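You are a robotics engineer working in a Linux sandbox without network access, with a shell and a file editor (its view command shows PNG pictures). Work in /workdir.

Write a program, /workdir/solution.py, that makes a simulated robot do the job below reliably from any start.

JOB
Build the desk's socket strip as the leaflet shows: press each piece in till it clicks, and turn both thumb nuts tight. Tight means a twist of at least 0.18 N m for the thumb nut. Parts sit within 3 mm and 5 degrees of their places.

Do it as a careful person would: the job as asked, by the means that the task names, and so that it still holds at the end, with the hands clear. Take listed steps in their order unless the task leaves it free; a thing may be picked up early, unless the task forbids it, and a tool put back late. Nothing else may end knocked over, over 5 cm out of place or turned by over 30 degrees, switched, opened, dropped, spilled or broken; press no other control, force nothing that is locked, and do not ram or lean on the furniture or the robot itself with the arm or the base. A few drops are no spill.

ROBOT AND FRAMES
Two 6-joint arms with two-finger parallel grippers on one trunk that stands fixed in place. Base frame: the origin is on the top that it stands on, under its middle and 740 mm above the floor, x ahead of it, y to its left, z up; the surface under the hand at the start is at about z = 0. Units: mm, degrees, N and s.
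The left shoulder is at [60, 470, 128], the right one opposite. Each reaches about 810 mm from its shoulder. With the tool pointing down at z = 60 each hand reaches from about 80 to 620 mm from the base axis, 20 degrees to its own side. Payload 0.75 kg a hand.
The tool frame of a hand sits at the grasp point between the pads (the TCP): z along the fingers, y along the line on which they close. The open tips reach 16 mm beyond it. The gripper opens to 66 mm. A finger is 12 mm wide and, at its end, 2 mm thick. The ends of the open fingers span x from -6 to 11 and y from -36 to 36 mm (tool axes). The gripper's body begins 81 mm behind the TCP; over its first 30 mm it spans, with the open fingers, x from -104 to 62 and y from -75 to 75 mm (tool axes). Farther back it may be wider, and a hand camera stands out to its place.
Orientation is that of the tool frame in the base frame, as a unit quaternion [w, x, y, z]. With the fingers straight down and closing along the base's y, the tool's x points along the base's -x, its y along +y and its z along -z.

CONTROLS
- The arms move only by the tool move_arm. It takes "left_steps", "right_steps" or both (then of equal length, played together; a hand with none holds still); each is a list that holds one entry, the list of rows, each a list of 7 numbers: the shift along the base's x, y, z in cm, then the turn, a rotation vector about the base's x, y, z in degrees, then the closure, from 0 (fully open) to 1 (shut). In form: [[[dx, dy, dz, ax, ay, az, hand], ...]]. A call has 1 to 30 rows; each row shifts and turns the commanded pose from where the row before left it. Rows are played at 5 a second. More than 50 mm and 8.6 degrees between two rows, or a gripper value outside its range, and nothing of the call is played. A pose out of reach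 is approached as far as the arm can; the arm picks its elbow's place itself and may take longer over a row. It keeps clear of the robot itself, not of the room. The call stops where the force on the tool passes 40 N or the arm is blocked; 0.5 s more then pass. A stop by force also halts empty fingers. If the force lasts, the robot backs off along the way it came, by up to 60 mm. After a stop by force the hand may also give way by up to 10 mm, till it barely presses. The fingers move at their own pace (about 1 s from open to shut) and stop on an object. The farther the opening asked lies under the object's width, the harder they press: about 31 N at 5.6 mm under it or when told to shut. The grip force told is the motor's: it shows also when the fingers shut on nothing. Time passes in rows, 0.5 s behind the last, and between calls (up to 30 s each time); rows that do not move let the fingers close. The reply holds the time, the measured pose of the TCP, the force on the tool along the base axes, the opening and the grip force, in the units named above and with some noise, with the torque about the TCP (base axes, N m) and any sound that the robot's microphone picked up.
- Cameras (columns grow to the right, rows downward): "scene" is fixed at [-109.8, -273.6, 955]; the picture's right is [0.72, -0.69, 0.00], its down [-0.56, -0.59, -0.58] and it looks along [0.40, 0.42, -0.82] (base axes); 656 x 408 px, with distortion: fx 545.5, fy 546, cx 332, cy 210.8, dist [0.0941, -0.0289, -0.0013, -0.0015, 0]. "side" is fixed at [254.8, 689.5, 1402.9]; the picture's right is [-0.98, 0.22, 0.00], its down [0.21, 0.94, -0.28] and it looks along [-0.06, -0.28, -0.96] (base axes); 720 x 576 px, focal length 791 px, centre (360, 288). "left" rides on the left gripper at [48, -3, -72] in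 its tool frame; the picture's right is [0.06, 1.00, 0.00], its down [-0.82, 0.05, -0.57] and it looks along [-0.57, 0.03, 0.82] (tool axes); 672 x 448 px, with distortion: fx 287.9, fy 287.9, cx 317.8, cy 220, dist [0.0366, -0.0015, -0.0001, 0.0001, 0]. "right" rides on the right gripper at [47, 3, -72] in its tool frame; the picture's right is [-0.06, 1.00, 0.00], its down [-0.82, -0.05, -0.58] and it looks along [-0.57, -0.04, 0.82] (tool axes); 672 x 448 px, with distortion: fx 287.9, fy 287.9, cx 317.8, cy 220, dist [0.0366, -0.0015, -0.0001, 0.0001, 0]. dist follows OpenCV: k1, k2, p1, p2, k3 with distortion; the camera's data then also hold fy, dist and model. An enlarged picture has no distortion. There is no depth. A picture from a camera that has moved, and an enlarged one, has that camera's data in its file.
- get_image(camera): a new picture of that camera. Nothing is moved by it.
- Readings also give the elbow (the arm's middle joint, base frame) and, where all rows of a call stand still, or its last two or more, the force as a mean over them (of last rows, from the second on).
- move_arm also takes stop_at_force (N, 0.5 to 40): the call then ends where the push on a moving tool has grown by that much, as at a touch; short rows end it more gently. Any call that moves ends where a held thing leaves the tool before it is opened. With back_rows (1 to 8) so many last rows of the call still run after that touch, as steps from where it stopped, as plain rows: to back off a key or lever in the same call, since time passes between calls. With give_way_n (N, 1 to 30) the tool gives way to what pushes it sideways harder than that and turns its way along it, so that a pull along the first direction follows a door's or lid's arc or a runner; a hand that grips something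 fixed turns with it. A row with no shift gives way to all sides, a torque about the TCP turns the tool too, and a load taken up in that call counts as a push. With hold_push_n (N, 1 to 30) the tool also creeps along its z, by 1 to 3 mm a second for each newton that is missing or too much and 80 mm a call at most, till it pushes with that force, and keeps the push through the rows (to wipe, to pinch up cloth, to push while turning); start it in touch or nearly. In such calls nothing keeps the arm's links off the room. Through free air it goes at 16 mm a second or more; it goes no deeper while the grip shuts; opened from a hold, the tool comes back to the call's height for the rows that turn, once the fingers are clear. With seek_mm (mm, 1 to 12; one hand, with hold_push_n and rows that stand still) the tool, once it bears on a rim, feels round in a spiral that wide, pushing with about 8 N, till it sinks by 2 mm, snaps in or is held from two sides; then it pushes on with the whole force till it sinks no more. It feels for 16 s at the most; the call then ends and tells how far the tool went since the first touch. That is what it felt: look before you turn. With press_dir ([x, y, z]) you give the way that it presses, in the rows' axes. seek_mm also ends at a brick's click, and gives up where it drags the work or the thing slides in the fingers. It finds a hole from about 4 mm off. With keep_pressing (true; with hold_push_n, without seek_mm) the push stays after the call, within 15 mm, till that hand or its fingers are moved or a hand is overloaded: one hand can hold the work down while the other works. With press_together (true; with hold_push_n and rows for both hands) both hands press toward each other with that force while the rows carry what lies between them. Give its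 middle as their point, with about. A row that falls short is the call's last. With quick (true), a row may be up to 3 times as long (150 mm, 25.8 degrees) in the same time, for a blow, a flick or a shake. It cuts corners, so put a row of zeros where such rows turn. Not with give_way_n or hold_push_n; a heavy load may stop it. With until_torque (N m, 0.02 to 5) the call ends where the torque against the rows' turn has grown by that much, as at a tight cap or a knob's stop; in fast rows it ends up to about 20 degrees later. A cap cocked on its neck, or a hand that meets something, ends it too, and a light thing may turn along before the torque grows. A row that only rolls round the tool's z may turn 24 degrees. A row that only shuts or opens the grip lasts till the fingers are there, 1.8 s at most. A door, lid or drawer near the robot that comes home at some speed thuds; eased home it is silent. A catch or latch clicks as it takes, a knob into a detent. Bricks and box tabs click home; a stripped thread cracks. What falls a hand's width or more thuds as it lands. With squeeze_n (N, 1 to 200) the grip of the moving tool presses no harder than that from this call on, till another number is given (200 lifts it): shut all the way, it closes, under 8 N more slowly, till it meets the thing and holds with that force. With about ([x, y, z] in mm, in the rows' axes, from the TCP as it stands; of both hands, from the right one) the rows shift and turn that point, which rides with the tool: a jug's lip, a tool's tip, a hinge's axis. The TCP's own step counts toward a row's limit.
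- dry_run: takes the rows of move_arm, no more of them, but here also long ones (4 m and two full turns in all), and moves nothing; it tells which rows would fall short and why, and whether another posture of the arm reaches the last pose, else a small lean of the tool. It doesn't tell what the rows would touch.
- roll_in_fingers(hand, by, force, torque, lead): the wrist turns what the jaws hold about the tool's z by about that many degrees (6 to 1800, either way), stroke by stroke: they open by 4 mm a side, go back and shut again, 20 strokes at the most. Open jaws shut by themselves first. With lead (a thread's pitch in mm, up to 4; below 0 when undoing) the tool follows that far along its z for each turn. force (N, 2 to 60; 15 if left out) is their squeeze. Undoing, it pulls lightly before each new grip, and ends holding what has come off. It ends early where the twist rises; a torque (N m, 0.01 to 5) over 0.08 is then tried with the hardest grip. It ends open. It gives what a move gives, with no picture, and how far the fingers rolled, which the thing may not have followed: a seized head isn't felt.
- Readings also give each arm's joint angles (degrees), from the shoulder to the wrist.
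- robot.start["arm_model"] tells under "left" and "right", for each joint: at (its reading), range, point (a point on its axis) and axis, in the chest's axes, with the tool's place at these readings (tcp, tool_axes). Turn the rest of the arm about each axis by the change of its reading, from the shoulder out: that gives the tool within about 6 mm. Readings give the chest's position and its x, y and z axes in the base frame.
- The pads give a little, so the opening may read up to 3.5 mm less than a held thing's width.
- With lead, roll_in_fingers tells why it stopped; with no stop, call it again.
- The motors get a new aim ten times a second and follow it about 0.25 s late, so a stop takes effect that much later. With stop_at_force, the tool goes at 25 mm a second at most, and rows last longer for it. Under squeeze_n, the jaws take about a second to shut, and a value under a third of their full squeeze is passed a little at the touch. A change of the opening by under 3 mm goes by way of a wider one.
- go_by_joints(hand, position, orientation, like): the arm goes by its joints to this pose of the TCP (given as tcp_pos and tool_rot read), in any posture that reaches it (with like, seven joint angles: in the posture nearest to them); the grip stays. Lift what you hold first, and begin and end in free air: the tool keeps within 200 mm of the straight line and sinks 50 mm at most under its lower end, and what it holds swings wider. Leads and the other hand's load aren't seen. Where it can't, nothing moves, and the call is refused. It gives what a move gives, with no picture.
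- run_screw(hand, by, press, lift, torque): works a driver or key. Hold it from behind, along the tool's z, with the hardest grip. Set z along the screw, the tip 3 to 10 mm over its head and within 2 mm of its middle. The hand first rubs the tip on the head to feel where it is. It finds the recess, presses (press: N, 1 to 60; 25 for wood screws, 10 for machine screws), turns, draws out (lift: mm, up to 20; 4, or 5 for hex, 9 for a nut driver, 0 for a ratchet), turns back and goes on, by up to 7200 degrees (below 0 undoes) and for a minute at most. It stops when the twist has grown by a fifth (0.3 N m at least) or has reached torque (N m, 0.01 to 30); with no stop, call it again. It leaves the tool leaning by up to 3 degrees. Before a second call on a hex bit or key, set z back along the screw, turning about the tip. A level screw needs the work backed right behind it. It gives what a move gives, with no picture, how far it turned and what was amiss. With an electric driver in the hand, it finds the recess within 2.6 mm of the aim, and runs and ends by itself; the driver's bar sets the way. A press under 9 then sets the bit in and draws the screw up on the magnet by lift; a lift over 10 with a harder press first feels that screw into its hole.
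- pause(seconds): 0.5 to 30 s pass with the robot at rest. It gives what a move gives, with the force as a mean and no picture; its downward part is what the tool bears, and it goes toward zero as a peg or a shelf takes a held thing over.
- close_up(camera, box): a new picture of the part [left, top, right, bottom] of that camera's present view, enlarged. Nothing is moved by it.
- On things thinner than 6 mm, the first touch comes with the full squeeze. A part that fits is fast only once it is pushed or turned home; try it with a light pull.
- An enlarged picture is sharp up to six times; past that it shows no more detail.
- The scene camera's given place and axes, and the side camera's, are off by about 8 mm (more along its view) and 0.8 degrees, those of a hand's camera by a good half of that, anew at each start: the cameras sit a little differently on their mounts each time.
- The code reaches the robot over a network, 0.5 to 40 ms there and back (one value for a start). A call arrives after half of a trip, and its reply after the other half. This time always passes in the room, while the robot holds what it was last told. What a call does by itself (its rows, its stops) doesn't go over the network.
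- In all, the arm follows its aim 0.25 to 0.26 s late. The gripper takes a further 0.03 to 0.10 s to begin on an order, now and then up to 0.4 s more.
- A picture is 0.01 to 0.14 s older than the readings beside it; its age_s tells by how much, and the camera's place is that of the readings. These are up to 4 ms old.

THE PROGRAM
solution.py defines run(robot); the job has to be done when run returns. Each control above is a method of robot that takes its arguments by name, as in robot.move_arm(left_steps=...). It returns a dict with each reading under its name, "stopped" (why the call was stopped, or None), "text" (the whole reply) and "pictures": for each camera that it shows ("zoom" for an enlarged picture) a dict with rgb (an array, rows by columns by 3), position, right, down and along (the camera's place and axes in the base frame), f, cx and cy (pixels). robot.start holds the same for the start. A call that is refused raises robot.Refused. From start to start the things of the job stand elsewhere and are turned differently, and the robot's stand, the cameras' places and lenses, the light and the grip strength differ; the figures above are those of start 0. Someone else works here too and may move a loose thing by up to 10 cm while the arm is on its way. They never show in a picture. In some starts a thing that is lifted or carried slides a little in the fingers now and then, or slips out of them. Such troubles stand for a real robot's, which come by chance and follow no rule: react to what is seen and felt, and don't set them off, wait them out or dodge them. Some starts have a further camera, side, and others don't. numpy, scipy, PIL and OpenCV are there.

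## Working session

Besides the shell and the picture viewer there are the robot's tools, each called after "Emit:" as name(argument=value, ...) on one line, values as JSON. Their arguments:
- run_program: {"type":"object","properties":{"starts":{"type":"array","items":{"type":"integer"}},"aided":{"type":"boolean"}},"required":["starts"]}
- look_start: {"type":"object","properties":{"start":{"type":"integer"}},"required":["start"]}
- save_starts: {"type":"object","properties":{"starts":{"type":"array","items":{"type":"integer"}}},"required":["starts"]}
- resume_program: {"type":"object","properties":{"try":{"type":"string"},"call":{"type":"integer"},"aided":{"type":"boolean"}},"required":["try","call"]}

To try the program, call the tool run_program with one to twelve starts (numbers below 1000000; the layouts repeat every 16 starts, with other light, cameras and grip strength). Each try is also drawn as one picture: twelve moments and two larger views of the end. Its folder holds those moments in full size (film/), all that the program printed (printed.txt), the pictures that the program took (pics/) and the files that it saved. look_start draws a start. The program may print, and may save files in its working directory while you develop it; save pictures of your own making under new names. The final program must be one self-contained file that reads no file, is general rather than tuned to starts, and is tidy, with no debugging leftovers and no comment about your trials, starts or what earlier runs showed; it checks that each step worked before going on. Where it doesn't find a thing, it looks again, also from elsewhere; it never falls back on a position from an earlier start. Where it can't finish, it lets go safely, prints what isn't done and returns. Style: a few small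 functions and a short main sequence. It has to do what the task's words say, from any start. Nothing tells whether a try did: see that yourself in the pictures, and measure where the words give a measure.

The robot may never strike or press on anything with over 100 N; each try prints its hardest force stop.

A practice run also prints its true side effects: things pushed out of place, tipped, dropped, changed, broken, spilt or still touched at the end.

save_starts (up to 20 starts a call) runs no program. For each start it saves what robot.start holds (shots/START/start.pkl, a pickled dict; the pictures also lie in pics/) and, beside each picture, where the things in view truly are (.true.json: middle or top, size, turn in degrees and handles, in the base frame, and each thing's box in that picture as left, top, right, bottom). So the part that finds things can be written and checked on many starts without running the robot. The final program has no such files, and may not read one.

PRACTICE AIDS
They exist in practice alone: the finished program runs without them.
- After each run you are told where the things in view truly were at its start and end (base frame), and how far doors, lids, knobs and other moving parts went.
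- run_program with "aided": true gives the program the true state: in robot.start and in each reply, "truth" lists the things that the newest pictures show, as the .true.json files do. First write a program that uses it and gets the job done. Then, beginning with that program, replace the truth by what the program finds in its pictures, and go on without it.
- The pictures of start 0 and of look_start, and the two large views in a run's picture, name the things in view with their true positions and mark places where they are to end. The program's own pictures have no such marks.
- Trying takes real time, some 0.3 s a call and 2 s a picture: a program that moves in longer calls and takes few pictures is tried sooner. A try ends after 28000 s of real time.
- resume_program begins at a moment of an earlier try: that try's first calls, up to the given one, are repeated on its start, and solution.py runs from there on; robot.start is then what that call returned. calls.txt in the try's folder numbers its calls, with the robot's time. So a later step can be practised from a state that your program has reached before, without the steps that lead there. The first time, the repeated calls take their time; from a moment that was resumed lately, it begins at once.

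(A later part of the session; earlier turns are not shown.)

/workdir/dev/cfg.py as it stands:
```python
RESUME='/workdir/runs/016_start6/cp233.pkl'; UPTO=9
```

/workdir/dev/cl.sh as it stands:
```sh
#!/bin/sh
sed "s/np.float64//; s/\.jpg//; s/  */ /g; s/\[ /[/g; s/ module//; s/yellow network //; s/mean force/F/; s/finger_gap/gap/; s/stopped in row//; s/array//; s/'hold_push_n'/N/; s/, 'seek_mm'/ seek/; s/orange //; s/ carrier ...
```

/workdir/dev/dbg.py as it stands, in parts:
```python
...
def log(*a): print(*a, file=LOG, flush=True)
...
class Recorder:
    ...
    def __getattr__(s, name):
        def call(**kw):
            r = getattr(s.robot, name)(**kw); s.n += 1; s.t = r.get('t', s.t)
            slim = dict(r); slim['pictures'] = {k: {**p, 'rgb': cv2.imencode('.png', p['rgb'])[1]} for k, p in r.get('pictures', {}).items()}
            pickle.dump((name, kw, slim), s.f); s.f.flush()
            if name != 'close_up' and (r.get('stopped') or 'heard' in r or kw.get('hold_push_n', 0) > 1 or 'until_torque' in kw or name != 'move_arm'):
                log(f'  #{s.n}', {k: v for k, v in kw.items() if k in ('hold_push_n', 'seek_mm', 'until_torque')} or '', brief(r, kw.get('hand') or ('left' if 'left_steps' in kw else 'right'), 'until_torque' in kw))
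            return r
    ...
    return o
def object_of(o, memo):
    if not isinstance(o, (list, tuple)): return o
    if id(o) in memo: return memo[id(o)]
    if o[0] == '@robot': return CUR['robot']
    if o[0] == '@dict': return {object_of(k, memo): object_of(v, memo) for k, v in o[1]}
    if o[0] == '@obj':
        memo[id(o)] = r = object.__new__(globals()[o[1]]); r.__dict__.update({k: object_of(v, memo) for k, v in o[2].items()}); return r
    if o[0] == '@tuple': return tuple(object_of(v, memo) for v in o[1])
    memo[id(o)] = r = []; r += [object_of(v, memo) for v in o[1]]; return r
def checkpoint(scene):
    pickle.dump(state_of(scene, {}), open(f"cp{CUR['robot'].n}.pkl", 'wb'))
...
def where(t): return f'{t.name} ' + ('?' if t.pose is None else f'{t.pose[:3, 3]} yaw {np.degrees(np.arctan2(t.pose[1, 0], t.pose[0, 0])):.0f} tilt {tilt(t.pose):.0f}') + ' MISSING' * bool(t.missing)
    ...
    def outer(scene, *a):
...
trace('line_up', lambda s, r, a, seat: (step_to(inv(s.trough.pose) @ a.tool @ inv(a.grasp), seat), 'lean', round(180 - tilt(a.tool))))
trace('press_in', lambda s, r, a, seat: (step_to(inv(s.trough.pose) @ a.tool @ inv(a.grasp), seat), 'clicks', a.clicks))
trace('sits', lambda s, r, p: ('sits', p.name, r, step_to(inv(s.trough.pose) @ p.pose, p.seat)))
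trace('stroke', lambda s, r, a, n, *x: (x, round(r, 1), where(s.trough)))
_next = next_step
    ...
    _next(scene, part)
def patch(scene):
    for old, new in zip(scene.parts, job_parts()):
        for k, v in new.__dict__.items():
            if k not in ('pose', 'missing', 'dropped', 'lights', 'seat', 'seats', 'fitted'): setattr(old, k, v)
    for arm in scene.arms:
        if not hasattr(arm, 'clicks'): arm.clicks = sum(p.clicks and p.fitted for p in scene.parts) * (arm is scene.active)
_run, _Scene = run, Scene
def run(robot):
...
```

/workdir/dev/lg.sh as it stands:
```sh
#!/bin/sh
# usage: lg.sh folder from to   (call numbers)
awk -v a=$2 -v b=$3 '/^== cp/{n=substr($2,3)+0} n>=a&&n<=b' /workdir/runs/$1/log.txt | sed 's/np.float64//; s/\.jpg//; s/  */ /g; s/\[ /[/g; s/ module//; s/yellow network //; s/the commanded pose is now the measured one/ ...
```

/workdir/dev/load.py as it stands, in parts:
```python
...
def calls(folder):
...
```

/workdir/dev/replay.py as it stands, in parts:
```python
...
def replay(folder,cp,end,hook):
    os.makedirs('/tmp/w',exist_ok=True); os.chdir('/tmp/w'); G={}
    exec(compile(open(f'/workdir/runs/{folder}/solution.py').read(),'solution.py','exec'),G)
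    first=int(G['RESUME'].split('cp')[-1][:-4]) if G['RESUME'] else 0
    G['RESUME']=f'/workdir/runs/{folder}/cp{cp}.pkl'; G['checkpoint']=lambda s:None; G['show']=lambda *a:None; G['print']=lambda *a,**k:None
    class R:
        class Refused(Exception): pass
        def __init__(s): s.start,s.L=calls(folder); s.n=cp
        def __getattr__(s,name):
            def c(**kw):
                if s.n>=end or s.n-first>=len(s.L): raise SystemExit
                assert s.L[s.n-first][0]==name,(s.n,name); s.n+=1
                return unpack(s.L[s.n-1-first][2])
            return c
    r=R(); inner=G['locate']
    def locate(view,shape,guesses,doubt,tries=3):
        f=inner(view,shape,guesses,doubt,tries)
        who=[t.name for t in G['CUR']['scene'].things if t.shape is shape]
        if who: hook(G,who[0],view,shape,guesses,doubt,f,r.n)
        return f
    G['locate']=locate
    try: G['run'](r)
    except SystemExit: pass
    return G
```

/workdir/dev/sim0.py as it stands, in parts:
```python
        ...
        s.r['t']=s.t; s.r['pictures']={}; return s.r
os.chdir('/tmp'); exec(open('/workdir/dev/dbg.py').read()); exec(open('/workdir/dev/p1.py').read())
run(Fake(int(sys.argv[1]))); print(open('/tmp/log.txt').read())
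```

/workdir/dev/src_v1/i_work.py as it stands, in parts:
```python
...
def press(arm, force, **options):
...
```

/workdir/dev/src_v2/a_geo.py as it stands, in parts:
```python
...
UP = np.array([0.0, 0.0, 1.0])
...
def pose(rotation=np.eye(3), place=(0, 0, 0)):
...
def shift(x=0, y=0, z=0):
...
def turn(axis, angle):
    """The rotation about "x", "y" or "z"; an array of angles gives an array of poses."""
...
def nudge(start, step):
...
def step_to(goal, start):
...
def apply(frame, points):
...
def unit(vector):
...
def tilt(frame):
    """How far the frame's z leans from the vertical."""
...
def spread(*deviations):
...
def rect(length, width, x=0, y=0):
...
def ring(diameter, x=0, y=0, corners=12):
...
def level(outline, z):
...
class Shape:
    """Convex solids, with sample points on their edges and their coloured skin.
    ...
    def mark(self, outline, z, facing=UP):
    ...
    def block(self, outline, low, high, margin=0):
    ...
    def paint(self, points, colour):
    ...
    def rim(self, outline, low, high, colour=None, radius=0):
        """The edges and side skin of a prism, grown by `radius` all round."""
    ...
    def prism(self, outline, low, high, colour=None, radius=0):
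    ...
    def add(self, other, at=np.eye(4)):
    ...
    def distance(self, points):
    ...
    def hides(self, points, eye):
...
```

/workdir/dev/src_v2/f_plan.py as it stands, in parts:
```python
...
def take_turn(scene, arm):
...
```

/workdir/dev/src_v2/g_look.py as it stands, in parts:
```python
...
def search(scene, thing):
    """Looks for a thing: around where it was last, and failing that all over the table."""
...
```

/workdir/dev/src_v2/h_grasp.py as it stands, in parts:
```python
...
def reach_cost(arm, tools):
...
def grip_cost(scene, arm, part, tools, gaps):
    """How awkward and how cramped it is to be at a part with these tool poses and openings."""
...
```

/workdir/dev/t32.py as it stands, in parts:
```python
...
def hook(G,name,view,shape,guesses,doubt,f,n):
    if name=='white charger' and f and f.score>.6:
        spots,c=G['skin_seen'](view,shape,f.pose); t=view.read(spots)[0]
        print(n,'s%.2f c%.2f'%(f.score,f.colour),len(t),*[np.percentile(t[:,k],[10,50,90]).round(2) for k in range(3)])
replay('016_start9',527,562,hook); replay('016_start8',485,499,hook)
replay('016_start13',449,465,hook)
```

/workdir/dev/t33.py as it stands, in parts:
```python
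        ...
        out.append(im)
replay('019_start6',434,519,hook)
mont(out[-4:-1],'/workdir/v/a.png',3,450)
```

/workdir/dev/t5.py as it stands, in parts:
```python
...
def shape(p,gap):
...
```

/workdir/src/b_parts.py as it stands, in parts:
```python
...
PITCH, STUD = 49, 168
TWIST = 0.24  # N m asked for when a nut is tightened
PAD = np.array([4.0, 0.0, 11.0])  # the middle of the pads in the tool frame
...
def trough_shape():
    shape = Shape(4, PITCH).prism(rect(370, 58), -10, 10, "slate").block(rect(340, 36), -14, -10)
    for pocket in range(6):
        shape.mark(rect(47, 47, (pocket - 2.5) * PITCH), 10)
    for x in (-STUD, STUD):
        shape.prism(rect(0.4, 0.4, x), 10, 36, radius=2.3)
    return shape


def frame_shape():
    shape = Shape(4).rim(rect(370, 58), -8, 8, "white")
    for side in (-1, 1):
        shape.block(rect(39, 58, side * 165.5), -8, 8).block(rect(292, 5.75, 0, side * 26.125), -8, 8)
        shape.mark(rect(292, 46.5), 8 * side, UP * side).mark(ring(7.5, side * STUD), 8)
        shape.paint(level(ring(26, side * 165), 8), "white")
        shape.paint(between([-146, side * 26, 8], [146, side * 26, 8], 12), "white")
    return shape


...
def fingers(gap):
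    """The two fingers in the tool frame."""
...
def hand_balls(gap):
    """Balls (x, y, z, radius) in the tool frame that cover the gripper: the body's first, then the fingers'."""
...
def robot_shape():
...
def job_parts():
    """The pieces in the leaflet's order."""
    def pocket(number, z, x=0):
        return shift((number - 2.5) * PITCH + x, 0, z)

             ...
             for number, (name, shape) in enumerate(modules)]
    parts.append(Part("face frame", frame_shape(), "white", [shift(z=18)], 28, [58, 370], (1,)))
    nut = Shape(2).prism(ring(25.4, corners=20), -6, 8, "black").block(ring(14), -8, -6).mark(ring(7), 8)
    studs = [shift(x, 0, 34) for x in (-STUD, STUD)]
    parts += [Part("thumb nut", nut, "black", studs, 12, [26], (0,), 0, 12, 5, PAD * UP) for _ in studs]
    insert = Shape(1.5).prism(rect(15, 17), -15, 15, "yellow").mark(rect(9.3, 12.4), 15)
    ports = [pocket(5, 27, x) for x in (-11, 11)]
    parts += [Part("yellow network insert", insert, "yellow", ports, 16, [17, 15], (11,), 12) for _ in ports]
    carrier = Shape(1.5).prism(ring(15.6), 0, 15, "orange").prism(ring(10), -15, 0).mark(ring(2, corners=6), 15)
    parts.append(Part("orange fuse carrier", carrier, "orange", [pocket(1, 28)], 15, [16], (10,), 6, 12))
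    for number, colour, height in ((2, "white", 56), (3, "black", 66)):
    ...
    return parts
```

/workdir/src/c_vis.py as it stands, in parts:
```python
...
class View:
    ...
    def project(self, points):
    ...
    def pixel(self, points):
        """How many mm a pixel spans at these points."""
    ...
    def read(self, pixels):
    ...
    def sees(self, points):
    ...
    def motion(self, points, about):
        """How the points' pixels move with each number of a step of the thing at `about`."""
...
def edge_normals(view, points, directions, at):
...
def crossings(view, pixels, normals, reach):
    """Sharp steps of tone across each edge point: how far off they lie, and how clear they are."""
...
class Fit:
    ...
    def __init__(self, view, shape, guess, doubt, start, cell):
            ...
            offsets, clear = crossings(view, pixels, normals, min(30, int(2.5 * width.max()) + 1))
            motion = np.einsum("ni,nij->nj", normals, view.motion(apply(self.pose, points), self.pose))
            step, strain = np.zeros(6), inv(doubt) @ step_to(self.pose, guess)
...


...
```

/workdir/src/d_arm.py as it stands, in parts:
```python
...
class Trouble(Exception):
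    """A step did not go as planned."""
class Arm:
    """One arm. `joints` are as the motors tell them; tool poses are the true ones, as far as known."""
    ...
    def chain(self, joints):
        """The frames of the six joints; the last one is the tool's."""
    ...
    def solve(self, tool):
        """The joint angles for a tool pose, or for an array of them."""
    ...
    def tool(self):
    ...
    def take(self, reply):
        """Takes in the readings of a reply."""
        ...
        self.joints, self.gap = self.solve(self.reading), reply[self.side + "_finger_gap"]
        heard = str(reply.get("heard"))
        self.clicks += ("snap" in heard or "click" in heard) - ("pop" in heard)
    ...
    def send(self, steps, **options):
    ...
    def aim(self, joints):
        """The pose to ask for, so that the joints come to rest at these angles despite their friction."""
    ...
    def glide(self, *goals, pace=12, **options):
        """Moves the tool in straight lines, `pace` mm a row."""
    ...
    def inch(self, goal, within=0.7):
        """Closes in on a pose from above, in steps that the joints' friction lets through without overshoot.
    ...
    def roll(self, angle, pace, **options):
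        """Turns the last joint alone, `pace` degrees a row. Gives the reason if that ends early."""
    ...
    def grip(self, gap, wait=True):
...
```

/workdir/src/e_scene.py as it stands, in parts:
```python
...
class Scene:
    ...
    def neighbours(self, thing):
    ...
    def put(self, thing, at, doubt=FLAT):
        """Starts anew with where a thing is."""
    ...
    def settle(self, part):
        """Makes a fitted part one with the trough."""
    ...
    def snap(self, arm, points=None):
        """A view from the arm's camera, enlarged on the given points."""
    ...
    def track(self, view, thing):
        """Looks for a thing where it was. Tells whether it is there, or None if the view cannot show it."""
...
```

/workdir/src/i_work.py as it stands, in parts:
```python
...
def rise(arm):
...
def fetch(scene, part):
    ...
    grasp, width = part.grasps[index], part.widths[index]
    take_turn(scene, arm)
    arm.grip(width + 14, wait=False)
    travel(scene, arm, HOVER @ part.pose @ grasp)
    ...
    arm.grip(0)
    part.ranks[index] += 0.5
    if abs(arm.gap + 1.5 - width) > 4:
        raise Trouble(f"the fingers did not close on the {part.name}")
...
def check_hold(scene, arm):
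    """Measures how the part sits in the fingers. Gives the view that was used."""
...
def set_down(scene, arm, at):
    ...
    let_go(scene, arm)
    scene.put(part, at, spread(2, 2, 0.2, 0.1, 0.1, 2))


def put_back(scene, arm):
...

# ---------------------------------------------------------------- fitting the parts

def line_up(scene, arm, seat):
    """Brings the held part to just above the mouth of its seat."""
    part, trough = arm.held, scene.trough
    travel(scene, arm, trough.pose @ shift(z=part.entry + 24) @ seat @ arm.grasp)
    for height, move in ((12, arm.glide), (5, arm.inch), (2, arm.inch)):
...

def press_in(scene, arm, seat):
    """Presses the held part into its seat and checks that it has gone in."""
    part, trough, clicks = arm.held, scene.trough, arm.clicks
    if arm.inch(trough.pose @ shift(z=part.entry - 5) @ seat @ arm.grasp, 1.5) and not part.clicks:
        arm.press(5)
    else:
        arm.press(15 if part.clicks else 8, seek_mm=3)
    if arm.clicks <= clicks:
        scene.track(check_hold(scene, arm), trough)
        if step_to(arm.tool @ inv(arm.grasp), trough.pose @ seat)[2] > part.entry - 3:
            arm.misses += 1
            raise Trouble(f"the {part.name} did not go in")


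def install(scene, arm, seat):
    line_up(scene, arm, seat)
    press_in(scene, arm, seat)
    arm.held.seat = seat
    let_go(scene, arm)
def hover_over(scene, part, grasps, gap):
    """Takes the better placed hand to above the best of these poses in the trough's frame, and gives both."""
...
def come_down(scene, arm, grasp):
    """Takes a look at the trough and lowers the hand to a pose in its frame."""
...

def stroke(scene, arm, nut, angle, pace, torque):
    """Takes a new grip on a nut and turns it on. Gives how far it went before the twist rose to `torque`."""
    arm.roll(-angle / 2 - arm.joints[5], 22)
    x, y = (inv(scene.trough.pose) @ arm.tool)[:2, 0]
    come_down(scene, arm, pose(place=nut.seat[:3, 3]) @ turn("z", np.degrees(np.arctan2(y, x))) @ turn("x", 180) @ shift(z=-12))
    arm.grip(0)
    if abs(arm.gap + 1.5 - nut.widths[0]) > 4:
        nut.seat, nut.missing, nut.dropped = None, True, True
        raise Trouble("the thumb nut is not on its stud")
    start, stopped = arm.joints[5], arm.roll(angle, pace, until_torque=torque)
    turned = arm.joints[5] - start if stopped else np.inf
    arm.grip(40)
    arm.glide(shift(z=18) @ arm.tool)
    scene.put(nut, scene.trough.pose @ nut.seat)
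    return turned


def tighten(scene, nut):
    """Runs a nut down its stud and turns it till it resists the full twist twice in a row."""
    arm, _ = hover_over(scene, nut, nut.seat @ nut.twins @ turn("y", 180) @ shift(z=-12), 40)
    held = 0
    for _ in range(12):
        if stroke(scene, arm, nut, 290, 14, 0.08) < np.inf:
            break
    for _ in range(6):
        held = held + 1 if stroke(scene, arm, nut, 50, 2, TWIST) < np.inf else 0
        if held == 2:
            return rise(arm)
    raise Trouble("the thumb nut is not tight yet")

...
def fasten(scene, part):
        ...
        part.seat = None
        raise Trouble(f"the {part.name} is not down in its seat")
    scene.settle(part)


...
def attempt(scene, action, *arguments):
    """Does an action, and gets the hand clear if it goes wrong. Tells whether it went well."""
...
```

View /workdir/v/a.png

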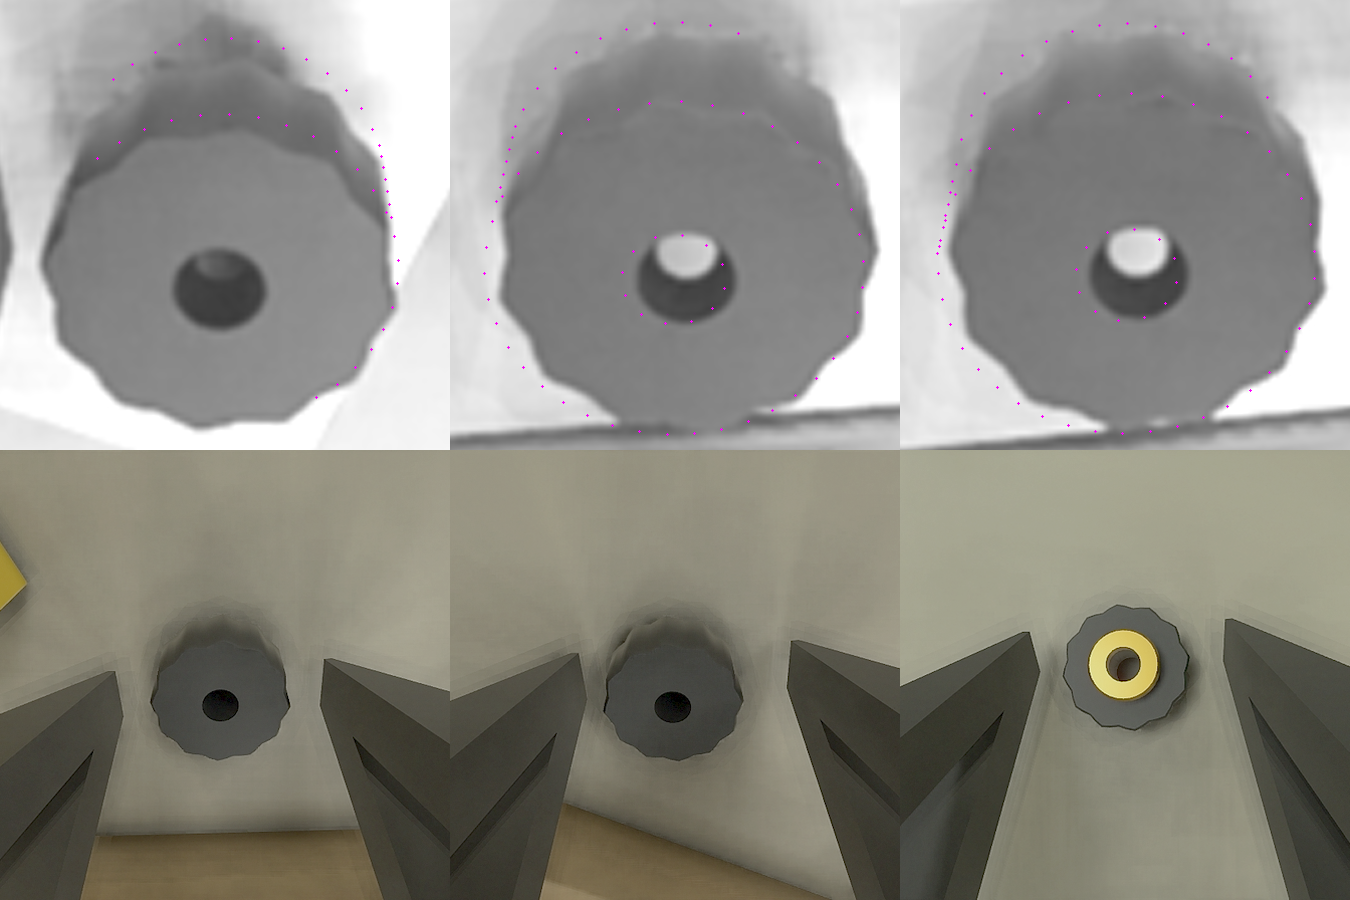

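```bash
cd /workdir/dev; cat > t34.py <<'E'
from load import *; from replay import replay
V=[]
def hook(G,name,view,shape,guesses,doubt,f,n):
    sc=G['CUR']['scene']
    if name=='trough' and f and f.score>.62 and sc.parts[6].fitted and np.mean(view.pixel(f.pose[None,:3,3]))<1.2:
        arm=view.arm; others=[(t.name,t.pose) for t in sc.things if t.pose is not None and t is not sc.trough]
        if arm.held: others.append((arm.held.name,view.tool@inv(arm.grasp)))
        V.append(dict(run=run,n=n,tone=view.tone.astype(np.float16),focal=view.focal,centre=view.centre,size=view.size,camera=view.camera,tool=view.tool,gap=view.gap,pose=f.pose,others=others,fitted=[(p.name,p.seat) for p in sc.parts if p.fitted]))
def cps(run,key): return [int(l.split()[1][2:]) for l in open(f'/workdir/runs/{run}/log.txt') if l.startswith('== cp') and key in l]
for run in ('016_start5','016_start8','016_start9','016_start13'):
    a=cps(run,'thumb nut')[0]; b=cps(run,'insert')[0]; c=(cps(run,'black charger') or cps(run,'white charger') or cps(run,'carrier'))[0]
    replay(run,a,a+25,hook); replay(run,b,c+40,hook); print(run,len(V))
run='019_start6'; replay(run,233,330,hook); replay(run,549,575,hook); print(len(V))
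pickle.dump(V,open('/tmp/views.pkl','wb'))
E
time python3 t34.py 2>&1 | tail
```

```text
016_start5 22
016_start8 47
016_start9 69
016_start13 90
105
real	2m13.220s
user	2m2.421s
sys	0m9.434s
```

```bash
cd /workdir/dev; cat > t35.py <<'E'
from load import *
V=pickle.load(open('/tmp/views.pkl','rb')); runs=sorted({v['run'] for v in V})
P=dict(Lf=370,Wf=58,zf=8,bf=-8,Lw=292,Ww=46.5,hole=7.5,stud=36,sr=2.3,nd=25.4,nt=8,nb=-6,nh=7,fd=15.6,ft=15,it=15,ix=15,iy=17,Lt=370,Wt=58,bt=-10,ms=45)
for r in runs: P.update({r[-2:]+k:0 for k in 'xya'})
def bt(a,b,s): return a+np.outer((np.arange(bt.n.setdefault((bt.key,bt.c()),max(1,round(norm(np.subtract(b,a))/s))))+.5)/bt.n[(bt.key,bt.last)],np.subtract(b,a))
_between=between; CNT={}; ST=dict(key=None,i=0)
def between(a,b,s):
    k=(ST['key'],ST['i']); ST['i']+=1; n=CNT.setdefault(k,max(1,round(norm(np.subtract(b,a))/s)))
    return a+np.outer((np.arange(n)+.5)/n,np.subtract(b,a))
ST['key']='parts'; base={p.name:p.shape for p in job_parts()}
def shapes(p):
    ST.update(key='shapes',i=0); S=dict(base)
    t=Shape(4).prism(rect(p['Lt'],p['Wt']),p['bt'],10,'slate').block(rect(340,36),-14,-10)
    for x in (-STUD,STUD): t.prism(rect(.4,.4,x),10,p['stud'],radius=p['sr'])
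    f=Shape(4).rim(rect(p['Lf'],p['Wf']),p['bf'],p['zf'],'white')
    for s in (-1,1):
        f.block(rect((p['Lf']-p['Lw'])/2,p['Wf'],s*(p['Lf']+p['Lw'])/4),p['bf'],p['zf']).block(rect(p['Lw'],(p['Wf']-p['Ww'])/2,0,s*(p['Wf']+p['Ww'])/4),p['bf'],p['zf']).mark(ring(p['hole'],s*STUD),p['zf'])
    f.mark(rect(p['Lw'],p['Ww']),p['zf'])
    S.update({'trough':t,'face frame':f,'thumb nut':Shape(2).prism(ring(p['nd'],corners=20),p['nb'],p['nt'],'black').block(ring(14),-8,p['nb']).mark(ring(p['nh']),p['nt']),
     'yellow network insert':Shape(1.5).prism(rect(p['ix'],p['iy']),-15,p['it'],'yellow').mark(rect(9.3,12.4),p['it']),
     'orange fuse carrier':Shape(1.5).prism(ring(p['fd']),0,p['ft'],'orange').mark(ring(2,corners=6),p['ft'])})
    return S
def comp(S,p,v):
    c=Shape().add(S['trough'])
    for name,seat in v['fitted']:
        r=v['run'][-2:]; c.add(S[name],shift(p[r+'x'],p[r+'y'])@turn('z',p[r+'a']/3)@seat if name=='face frame' else seat)
    return c
def pts(shape,eye):
    e=shape.edges; first,second=(((eye-e[:,:3])*e[:,k:k+3]).sum(1)>0 for k in (6,9)); m=np.where(e[:,12]>0,first!=second,first|second)
    o=unit(np.cross(e[:,3:6],eye-e[:,:3])); o*=np.sign((o*(e[:,6:9]+e[:,9:12])).sum(1))[:,None]
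    return e[:,:3]+o*e[:,12:],m
del P['ms']; K=list(P); P0=dict(P)
for it in range(4):
    S=shapes(P); SS=[shapes({**P,k:P[k]+.05}) if k[-1] not in 'xya' or k in('ix','iy') else S for k in K]; C={}
    H=np.eye(len(K))/9; g=-np.array([P[k]-P0[k] for k in K])/9; keep=[]
    for v in V:
        key=(v['run'],len(v['fitted']))
        if key not in C: C[key]=comp(S,P,v),[comp(s,{**P,k:P[k]+.05},v) for k,s in zip(K,SS)]
        sh,alts=C[key]
        w=object.__new__(View); w.tone=v['tone'].astype(np.float32); w.focal,w.centre,w.size,w.camera=v['focal'],v['centre'],v['size'],v['camera']
        w.blockers=[(S[n],T) for n,T in v['others'] if n in S]+[(fingers(v['gap']),v['tool'])]
        T=v['pose']; eye=apply(inv(T),w.camera[:3,3])[0]; p,m=pts(sh,eye); m&=w.sees(apply(T,p)); m[m]=~sh.hides(p[m],eye); m&=w.pixel(apply(T,p))<.7
        if m.sum()<30: continue
        px,nr=edge_normals(w,p[m],sh.edges[m,3:6],T); off,clear=crossings(w,px,nr,5)
        width=(2,1.5,1.2,1)[it]; votes=clear*np.exp(-.5*(off/width)**2); ww=votes.sum(1)/(votes.sum(1)+.1); r=(votes*off).sum(1)/(votes.sum(1)+1e-9)
        A=np.einsum('ni,nij->nj',nr,w.motion(apply(T,p[m]),T))
        B=np.array([((w.project(apply(T,pts(a,eye)[0][m]))-px)*nr).sum(1)/.05 for a in alts]).T
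        ww=ww/8; AA=inv((A.T*ww)@A+np.eye(6)/9); AB=(A.T*ww)@B; Ar=(A.T*ww)@r
        H+=(B.T*ww)@B-AB.T@AA@AB; g+=(B.T*ww)@r-AB.T@AA@Ar; keep.append((v,AA,AB,Ar))
    d=np.linalg.solve(H,g)
    for k,x in zip(K,d): P[k]+=x
    for v,AA,AB,Ar in keep: v['pose']=nudge(v['pose'],AA@(Ar-AB@d))
    if it in(1,3): print(len(keep),' '.join(f'{k}={P[k]:.1f}±{s:.1f}' for k,s in zip(K,np.diag(inv(H))**.5)))
E
time python3 t35.py 2>&1 | tail
```

```text
Traceback (most recent call last):
  File "/workdir/dev/t35.py", line 47, in <module>
    B=np.array([((w.project(apply(T,pts(a,eye)[0][m]))-px)*nr).sum(1)/.05 for a in alts]).T
                                    ~~~~~~~~~~~~~^^^
IndexError: boolean index did not match indexed array along axis 0; size of axis is 2578 but size of corresponding boolean axis is 2574
real	0m4.992s
user	0m3.693s
sys	0m0.787s
```

```bash
cd /workdir/dev; sed -i "s/^ST\['key'\]='parts'/import load; load.between=between\nST['key']='parts'/" t35.py; time python3 t35.py 2>&1 | tail
```

```text
105 Lf=368.9±0.2 Wf=57.2±0.1 zf=8.3±0.1 bf=-8.2±0.2 Lw=291.0±0.2 Ww=46.0±0.1 hole=7.3±0.3 stud=35.9±1.0 sr=2.4±0.3 nd=24.5±0.1 nt=8.0±0.1 nb=-6.5±0.2 nh=6.1±0.1 fd=15.0±0.1 ft=13.8±0.2 it=15.1±0.1 ix=15.3±0.1 iy=17.2±0.1 Lt=368.4±0.2 Wt=57.3±0.1 bt=-10.1±0.3 13x=0.0±0.1 13y=0.1±0.0 13a=-0.3±0.1 t5x=0.2±0.2 t5y=-0.0±0.0 t5a=0.1±0.1 t8x=0.5±0.1 t8y=-0.1±0.0 t8a=0.1±0.1 t9x=0.2±0.1 t9y=0.1±0.0 t9a=0.2±0.1 t6x=-0.2±0.1 t6y=-0.1±0.0 t6a=-0.0±0.1
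105 Lf=368.8±0.2 Wf=57.1±0.1 zf=8.3±0.1 bf=-8.1±0.2 Lw=291.0±0.2 Ww=46.0±0.1 hole=7.4±0.3 stud=35.7±1.0 sr=2.3±0.3 nd=24.4±0.1 nt=8.0±0.1 nb=-7.0±0.2 nh=6.1±0.1 fd=15.0±0.1 ft=13.8±0.2 it=15.1±0.1 ix=15.3±0.1 iy=17.2±0.1 Lt=368.3±0.2 Wt=57.2±0.1 bt=-10.1±0.3 13x=-0.0±0.1 13y=0.1±0.0 13a=-0.4±0.1 t5x=0.2±0.2 t5y=-0.0±0.0 t5a=0.1±0.1 t8x=0.5±0.1 t8y=-0.1±0.0 t8a=0.2±0.1 t9x=0.3±0.1 t9y=0.2±0.0 t9a=0.4±0.1 t6x=-0.1±0.1 t6y=-0.1±0.0 t6a=0.1±0.1
real	1m5.287s
user	1m3.015s
sys	0m1.280s
```

```bash
cd /workdir; cat > dev/sub.py <<'E'
def sub(f,a,b):
    f=f if '/' in f else '/workdir/src/'+f
    s=open(f).read(); assert s.count(a)==1,(f,a,s.count(a)); open(f,'w').write(s.replace(a,b))
def swap(f,name,new):
    import re
    f='/workdir/src/'+f; s=open(f).read(); m=re.search(r'^( *)def '+name+r'\(.*?(?=^(?:\1def |\1@|def |class |# ---|[A-Z@])|\Z)',s,re.S|re.M); assert m,name
    tail=m[0][len(m[0].rstrip('\n')):]; open(f,'w').write(s[:m.start()]+(new.strip('\n')+tail if new else '')+s[m.end():])
E
cd dev; python3 - <<'E'
from sub import *
sub('b_parts.py','prism(rect(370, 58), -10, 10, "slate")','prism(rect(369, 57.4), -10, 10, "slate")')
sub('b_parts.py','rim(rect(370, 58), -8, 8, "white")','rim(rect(369, 57.2), -8, 8.2, "white")')
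sub('b_parts.py','shape.block(rect(39, 58, side * 165.5), -8, 8).block(rect(292, 5.75, 0, side * 26.125), -8, 8)','shape.block(rect(39, 57.2, side * 165), -8, 8).block(rect(291, 5.6, 0, side * 25.8), -8, 8)')
sub('b_parts.py','shape.mark(rect(292, 46.5), 8 * side, UP * side).mark(ring(7.5, side * STUD), 8)','shape.mark(rect(291, 46), 8.2 * side, UP * side).mark(ring(7.4, side * STUD), 8.2)')
sub('b_parts.py','''    nut = Shape(2).prism(ring(25.4, corners=20), -6, 8, "black").block(ring(14), -8, -6).mark(ring(7), 8)
''','''    nut = Shape(2).prism(ring(24.4, corners=20), -6, 8, "black").mark(ring(6.1), 8)
    nut.block(ring(14), -8, -6).mark(ring(14), -8, -UP).mark(ring(6.1), -8, -UP).paint(level(ring(10), -8), "brass")
''')
sub('b_parts.py','studs, 12, [26]','studs, 10, [26]')
sub('b_parts.py','''    "wood":''','''    "brass": ((-1.3, 0.6), (0.03, 0.30), (0.35, 1.60)),
    "wood":''')
sub('b_parts.py','''prism(ring(15.6), 0, 15, "orange").prism(ring(10), -15, 0).mark(ring(2, corners=6), 15)''','''prism(ring(15), 0, 14, "orange").prism(ring(10), -15, 0).mark(ring(2, corners=6), 14)''')
swap('i_work.py','press_in','''
def press_in(scene, arm, seat):
    """Presses the held part into its seat and checks that it has gone in."""
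    part, trough, clicks = arm.held, scene.trough, arm.clicks

    def inside():
        return step_to(arm.tool @ inv(arm.grasp), trough.pose @ seat)[2] < part.entry - 3

    arm.inch(trough.pose @ shift(z=part.entry - 5) @ seat @ arm.grasp, 1.5)
    arm.press(5)
    if part.clicks or not inside():
        arm.press(15 if part.clicks else 8, seek_mm=3)
    if arm.clicks <= clicks:
        scene.track(check_hold(scene, arm), trough)
        if not inside():
            arm.misses += 1
            raise Trouble(f"the {part.name} did not go in")
''')
swap('i_work.py','tighten','''
def tighten(scene, nut):
    """Runs a nut down its stud, and turns it on slowly till it has withstood the full twist twice in a row."""
    arm, _ = hover_over(scene, nut, nut.seat @ nut.twins @ turn("y", 180) @ shift(z=-12), 40)
    stops = 0
    for _ in range(20):
        stopped = stroke(scene, arm, nut, *((50, 2, TWIST) if stops else (290, 12, 0.12)))
        stops = stops + 1 if stopped else 0
        if stops == 3:
            return rise(arm)
    raise Trouble("the thumb nut is not tight yet")
''')
swap('i_work.py','stroke','''
def stroke(scene, arm, nut, angle, pace, torque):
    """Takes a new grip on a nut and turns it on. Tells whether the twist rose to `torque`."""
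    arm.roll(-angle / 2 - 12 - arm.joints[5], 22)
    arm.roll(12, 6)
    x, y = (inv(scene.trough.pose) @ arm.tool)[:2, 0]
    come_down(scene, arm, pose(place=nut.seat[:3, 3]) @ turn("z", np.degrees(np.arctan2(y, x))) @ turn("x", 180) @ shift(z=-12))
    arm.grip(0)
    if abs(arm.gap + 1.5 - nut.widths[0]) > 4:
        nut.seat, nut.missing, nut.dropped = None, True, True
        raise Trouble("the thumb nut is not on its stud")
    stopped = arm.roll(angle, pace, until_torque=torque)
    arm.grip(40)
    arm.glide(shift(z=18) @ arm.tool)
    scene.put(nut, scene.trough.pose @ nut.seat)
    return "torque" in str(stopped)
''')
sub('/workdir/dev/dbg.py',"(x, round(r, 1), where(s.trough))","(x[0], r, where(s.trough))")
sub('/workdir/dev/dbg.py',"    for arm in scene.arms:\n        if not hasattr","""    scene.trough.shape = trough_shape()
    for p in scene.parts:
        if p.fitted: scene.trough.shape.add(p.shape, p.seat)
    for arm in scene.arms:
        if not hasattr""")
E
cd ..; cat > dev/x_tq.py <<'E'

_tighten = tighten
def tighten(scene, nut):
    _tighten(scene, nut); arm = scene.active; roll = Arm.roll
    def slow(self, angle, pace, **o):
        if not o: return roll(self, angle, pace)
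        j = self.joints[5]; out = []
        for k in range(30):
            r = self.send([np.r_[0, 0, 0, self.aim(self.joints)[:3, 2] * 2.5]])
            out.append(f"{self.joints[5] - j:.0f}:{r[self.side + '_wrist_torque'][2]:.2f}" + (' ' + str(r['heard']) if r.get('heard') else ''))
        log('CURVE', *out)
    Arm.roll = slow; stroke(scene, arm, nut, 50, 2, 1); Arm.roll = roll
    rise(arm); scene.track(scene.snap(arm), scene.trough); log(where(scene.trough))
E
dev/build.sh dev/dbg.py dev/cfg.py dev/x_tq.py
```

```text
1607 solution.py
```

Emit:
resume_program(try="016_start6", call=233)

```text
start 6: the program ran to its end; ended at 1022 s after 457 calls; force stops 0; side effects: none; picture: runs/020_start6/film.png
truly, at the start (base frame, mm): socket trough middle [305.0, 130.0, 26.0], turned -92.0 degrees; face frame middle [426.0, 106.0, 8.0], turned 84.0 degrees; black switch module middle [293.0, 388.0, 19.0], turned -113.0 degrees; grey fuse module middle [539.0, 416.0, 17.0], turned -159.0 degrees; white socket module middle [407.0, 388.0, 17.0], turned 110.0 degrees; red socket module middle [213.0, 98.0, 17.0], turned 53.0 degrees; green charging module middle [140.0, 301.0, 17.0], turned -103.0 degrees; blue network module middle [163.0, 180.0, 17.0], turned 116.0 degrees; thumb nut middle [360.0, -196.0, 8.0], turned -132.0 degrees; yellow network insert middle [476.0, -222.0, 15.0], turned 22.0 degrees; thumb nut middle [431.0, -198.0, 8.0], turned -169.0 degrees; yellow network insert middle [485.0, -293.0, 15.0], turned 100.0 degrees; white charger middle [58.0, -84.0, 12.0], turned -177.0 degrees; black charger middle [248.0, -195.0, 12.0], turned 157.0 degrees; orange fuse carrier middle [189.0, -124.0, 15.0], turned 175.0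 degrees; red spray head middle [251.0, -340.0, 37.0], turned -90.0 degrees
truly, at the end (base frame, mm): socket trough middle [298.0, 123.0, 26.0], turned -93.0 degrees; face frame middle [298.0, 122.0, 32.0], turned 86.0 degrees; black switch module middle [305.0, 245.0, 27.0], turned -94.0 degrees; grey fuse module middle [302.0, 196.0, 25.0], turned 86.0 degrees; white socket module middle [299.0, 147.0, 25.0], turned 86.0 degrees; red socket module middle [296.0, 98.0, 25.0], turned 86.0 degrees; green charging module middle [293.0, 49.0, 25.0], turned -94.0 degrees; blue network module middle [291.0, 1.0, 25.0], turned 87.0 degrees; thumb nut middle [308.0, 290.0, 48.0], turned -59.0 degrees; yellow network insert middle [476.0, -222.0, 15.0], turned 22.0 degrees; thumb nut middle [288.0, -45.0, 48.0], turned -157.0 degrees; yellow network insert middle [485.0, -293.0, 15.0], turned 100.0 degrees; white charger middle [58.0, -84.0, 12.0], turned -177.0 degrees; black charger middle [248.0, -195.0, 12.0], turned 157.0 degrees; orange fuse carrier middle [189.0, -124.0, 15.0], turned 175.0 degrees; red label bottle middle [330.0, -428.0, 67.0], turned -90.0 degrees
The socket strip is built.
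```

```bash
cd /workdir; dev/lg.sh 020_start6 233 900 400 | grep -vE ' s[01]\.|^ stroke|-> \(290, False' | sed 's/until_torque/ut/; s/wrist_torque/T/; s/the torque grew.*//; s/trough //; s/ t: [0-9.]* |//' | grep -vE "'ut'.*gap: [0-9.]*$" | dev/cl.sh 330 | head -60
```

```text
== cp233 cpu=1 thumb nut
 fetch #233 t=0 thumb nut [429 -208.6 8 ] yaw 0 tilt 0
 -> [('right', 'width', (26), 'gap', 24.4, 'lean', 1)]
== cp242 cpu=2 thumb nut
 line_up #243 t=389.9 right
 -> (([0.3, 0 , 11.3, 0.1, 0.1, 0 ]), 'lean', 1)
 press_in #259 t=405.3 right
 #263 {N: 5} F: [-0.9, -1.75, 6.01] | gap: 24
 -> (([-0.1, 0.5, 5.5, -1.6, 1 , -0.1]), 'clicks', 0)
== cp267 cpu=5 thumb nut
 tighten #267 t=417.1 thumb nut [301.8 -39.2 54.1] yaw 58 tilt 2
 #296 {'ut': 0.12} T: [-0.1, 0.06, -0.05] | gap: 24 |  22: 
 -> (290, True, '[304.6 125.6 14.3] yaw -93 tilt 0')
 -> (50, False, '[304.8 125.6 14.3] yaw -93 tilt 0')
 #328 {'ut': 0.12} T: [-0.03, 0.01, -0.07] | gap: 24.7 |  4: 
 -> (290, True, '[304.9 125.9 14.3] yaw -93 tilt 0')
 -> (50, False, '[304.9 126.1 14.3] yaw -93 tilt 0')
 #357 {'ut': 0.12} T: [-0.09, 0.11, -0.05] | gap: 24.2 |  8: 
 -> (290, True, '[305 126.2 14.3] yaw -93 tilt 0')
 -> (50, False, '[305.1 126.2 14.3] yaw -93 tilt 0')
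 #405 {'ut': 0.12} T: [0, 0.07, -0.06] | gap: 24.3 |  21: 
 -> (290, True, '[305 125.3 14.3] yaw -94 tilt 0')
 -> (50, False, '[303.1 121.5 14.3] yaw -94 tilt 0')
 #435 {'ut': 0.12} T: [-0.13, 0.05, -0.21] | gap: 24.4 |  2: 
 -> (290, True, '[303.8 121.4 14.3] yaw -95 tilt 0')
 #445 {'ut': 0.24} T: [-0.15, -0.08, -0.08] | gap: 24.2 |  3: 
 -> (50, True, '[303.6 121.3 14.4] yaw -94 tilt 0')
 #455 {'ut': 0.24} T: [-0.14, 0.03, -0.08] | gap: 24.2 |  3: 
 -> (50, True, '[303.5 121.3 14.4] yaw -94 tilt 0')
CURVE 1:0.29 3:0.30 6:0.35 8:0.44 10:0.42 13:0.39 15:0.41 17:0.41 21:0.40 23:0.40 26:0.29 28:0.38 31:0.28 33:0.35 36:0.17 39:0.19 41:0.23 44:0.26 46:0.28 48:0.37 51:0.38 54:0.28 55:0.47 58:0.51 60:0.52 63:0.57 66:0.27 69:0.33 72:0.29 74:0.30
 -> (50, False, '[303.4 121.1 14.4] yaw -94 tilt 0')
[303.2 121.2 14.4] yaw -94 tilt 0
 sits #498 t=738.4 thumb nut [290.4 -46.3 48.7] yaw 56 tilt 0
 -> ('sits', 'thumb nut', np.True_, ([-0.3, 0.6, 0.4, 0.6, 0.7, -0 ]))
== cp499 cpu=17 thumb nut
 fetch #499 t=738.4 thumb nut [358.4 -201.6 8 ] yaw -1 tilt 0
 -> [('right', 'width', (26), 'gap', 23.9, 'lean', 1)]
== cp507 cpu=20 thumb nut
 set_down #508 t=753.4 right
== cp513 cpu=23 thumb nut
 fetch #513 t=767 thumb nut [150 30 8.] yaw 90 tilt 0
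 -> [('left', 'width', (26), 'gap', 24.1, 'lean', 0)]
== cp524 cpu=24 thumb nut
 line_up #525 t=787.5 left
 -> (([0.3, -0.3, 10.4, 0 , 0.1, -0.1]), 'lean', 3)
 press_in #535 t=797.8 left
 #539 {N: 5} F: [-0.36, -2.02, 7.58] | gap: 24
 -> (([1.1, 0.4, 3.4, 1.3, -2 , -0.2]), 'clicks', 6)
== cp543 cpu=27 thumb nut
 tighten #543 t=809.6 thumb nut [315.1 287.9 51.6] yaw 116 tilt 2
 #621 {'ut': 0.12} T: [-0.12, 0.22, -0.11] | gap: 25 |  13: 
 -> (290, True, '[300.6 121.5 14.4] yaw -94 tilt 0')
 #634 {'ut': 0.24} T: [-0.05, 0.08, -0.2] | gap: 24.3 |  8: 
 -> (50, True, '[300.3 121.6 14.4] yaw -94 tilt 0')
 #644 {'ut': 0.24} T: [-0.02, 0.11, -0.09] | gap: 24 |  10: 
 -> (50, True, '[300.1 121.6 14.4] yaw -94 tilt 0')
CURVE 1:0.27 3:0.26 6:0.22 9:0.20 11:0.16 14:0.11 17:0.13 19:0.25 21:0.34 23:0.32 26:0.37 28:0.44 31:0.42 33:0.46 35:0.50 38:0.46 40:0.43 43:0.46 46:0.47 48:0.43 52:0.32 54:0.51 56:0.28 59:0.32 62:0.13 64:0.21 67:0.23 70:0.26 72:0.34 74:0.38
 -> (50, False, '[300.2 121.7 14.4] yaw -94 tilt 0')
[300 121.7 14.4] yaw -94 tilt 0
 sits #688 t=1015.6 thumb nut [312.2 289.3 48.3] yaw 116 tilt 0
```

```bash
cd /workdir/dev; python3 - <<'E'
from sub import *
sub('b_parts.py','TWIST = 0.24  # N m asked for when a nut is tightened','TWIST = 0.3  # N m that a nut is turned to')
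sub('d_arm.py','''        heard = str(reply.get("heard"))''','''        self.twist = -self.reading[:3, 2] @ reply[self.side + "_wrist_torque"]
        heard = str(reply.get("heard"))''')
swap('i_work.py','stroke','''
def stroke(scene, arm, nut):
    """Takes a new grip on a nut and turns it on, slowly once it resists. Gives the greatest twist that it bore."""
    arm.roll(-162 - arm.joints[5], 22)
    arm.roll(12, 6)
    idle, (x, y) = arm.twist, (inv(scene.trough.pose) @ arm.tool)[:2, 0]
    come_down(scene, arm, pose(place=nut.seat[:3, 3]) @ turn("z", np.degrees(np.arctan2(y, x))) @ NUT_GRASP)
    arm.grip(0)
    if abs(arm.gap + 1.5 - nut.widths[0]) > 4:
        nut.seat, nut.missing, nut.tumbled = None, True, True
        raise Trouble("the thumb nut is not on its stud")
    resists = arm.roll(265, 12, until_torque=0.2) or arm.twist - idle > 0.15
    twists = [0]
    while resists and len(twists) < 17 and twists[-1] < TWIST:
        arm.roll(2.5, 3)
        twists.append(arm.twist - idle)
    arm.grip(40)
    arm.glide(shift(z=18) @ arm.tool)
    scene.put(nut, scene.trough.pose @ nut.seat)
    return max(twists)
''')
swap('i_work.py','tighten','''
def tighten(scene, nut):
    """Runs a nut down its stud till it bears the full twist, or nearly that if the fingers keep slipping."""
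    arm, _ = hover_over(scene, nut, nut.seat @ nut.twins @ NUT_GRASP, 40)
    if not any(stroke(scene, arm, nut) >= TWIST * (1 if count < 11 else 0.8) for count in range(15)):
        raise Trouble("the thumb nut is not tight yet")
    rise(arm)
''')
sub('i_work.py','''# ---------------------------------------------------------------- fitting the parts

''','''# ---------------------------------------------------------------- fitting the parts

NUT_GRASP = shift(z=12) @ turn("x", 180)  # from a nut that is down: the fingertips just clear the face frame


''')
import re
for f in ('b_parts.py','i_work.py'):
    s=open('/workdir/src/'+f).read().replace('.dropped','.tumbled'); open('/workdir/src/'+f,'w').write(s)
sub('i_work.py','''    take_turn(scene, arm)
    arm.grip(width + 14, wait=False)''','''    part.ranks += 0.5 * (norm((part.grasps - grasp)[:, :3, :3], axis=(1, 2)) < 0.6)  # another try is made another way
    take_turn(scene, arm)
    arm.grip(width + 14, wait=False)''')
sub('i_work.py','''    part.ranks[index] += 0.5
''','')
sub('i_work.py','''    scene.put(part, at, spread(2, 2, 0.2, 0.1, 0.1, 2))
''','''    scene.put(part, at, spread(2, 2, 0.2, 0.1, 0.1, 2))
    part.tumbled = part.tumbled or abs(at[2, 2] - part.rests[0][2, 2]) > 0.5
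''')
sub('i_work.py','''        raise Trouble(f"the {part.name} is not down in its seat")
    scene.settle(part)''','''        raise Trouble(f"the {part.name} is not down in its seat")
    scene.settle(part)
    scene.active.clicks += clicks_owing(scene)''')
swap('i_work.py','latch','''
def clicks_owing(scene):
    return sum(part.clicks and part.seat is not None for part in scene.parts) - sum(arm.clicks for arm in scene.arms)


def latch(scene, part):
    """While a click is owing, pushes on the part, and then on those next to it, which may have sprung out."""
    seated = sorted((each for each in scene.parts if each.clicks and each.seat is not None),
                    key=lambda each: norm(each.seat[:3, 3] - part.seat[:3, 3]))
    for each, force in [(part, 24)] + [(each, 30) for each in seated[:3]]:
        if clicks_owing(scene) > 0:
            attempt(scene, push_home, each, force)
    return clicks_owing(scene) <= 0
''')
sub('/workdir/dev/dbg.py',"(x[0], r, where(s.trough))","(round(r, 2), s.trough.pose[:2, 3])")
sub('/workdir/dev/dbg.py',"'missing', 'dropped',","'missing', 'tumbled',")
sub('/workdir/dev/dbg.py',"def patch(scene):\n","def patch(scene):\n    for t in scene.things: t.tumbled = getattr(t, 'tumbled', getattr(t, 'dropped', False))\n")
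sub('/workdir/dev/dbg.py',"or 'until_torque' in kw or","or")
E
cat > cpl.py <<'E'
# loads a checkpoint into the current source
from load import *
import load
def restore(folder,cp):
    G=load.__dict__; src=open('/workdir/dev/dbg.py').read()
    a=src.index('def object_of'); b=src.index('def checkpoint'); c=src.index('def patch'); d=src.index('_run, _Scene')
    G['CUR']={'robot':None}; exec(src[a:b]+src[c:d],G)
    sc=G['object_of'](pickle.load(open(f'/workdir/runs/{folder}/cp{cp}.pkl','rb')),{}); G['patch'](sc); sc.fixtures[0]=(robot_shape(),np.eye(4)); return sc
E
python3 - <<'E'
from cpl import *
sc=restore('016_start9',595); st,L=calls('016_start9'); arm=sc.arms[0]; arm.take(L[598][2]); T=arm.reading
b=hand_balls(50); d=sc.fixtures[0][0].distance(apply(T,b[:,:3]))-b[:,3]; print('hand',d.min(),b[d.argmin()],apply(T,b[d.argmin(),:3]))
F=arm.chain(arm.joints); print([f[:3,3].round() for f in F])
for f,cp,k in (('019_start6',614,8),('016_start3',None,7)):
    if cp is None: cp=int([l for l in open(f'/workdir/runs/{f}/log.txt') if l.startswith('== cp')][-1].split()[1][2:])
    sc=restore(f,cp); p=sc.parts[k]; print(p.pose[:3,3],tilt(p.pose))
    for arm in sc.arms:
        print(arm.side,np.isfinite(reach_cost(arm,p.pose@p.grasps)).sum(),np.isfinite(grip_cost(sc,arm,p,p.pose@p.grasps,p.widths+14)).sum())
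    print([(t.name,t.pose[:3,3].round()) for t in sc.neighbours(p)], sc.block.pose[:3,3])
E
```

```text
hand -3.7825851440429688 [   0.  -54. -100.   26.] [[ 47.33  31.35 103.38]]
[array([ 60., 470., 128.]), array([ 60., 470., 128.]), array([ 39., 315., 391.]), array([ 12., 119., 166.]), array([ 12., 119., 166.]), array([142.,  33.,  41.])]
[293.48 636.29  12.78] 89.98649008858938
left 45 13
right 0 0
[] [ 364.48 -132.08   12.48]
[271.72   1.22   7.94] 179.99749664059675
left 92 17
right 91 16
[('block', array([315., -82.,  12.])), ('trough', array([224., 148.,  15.]))] [315.09 -82.39  12.36]
```

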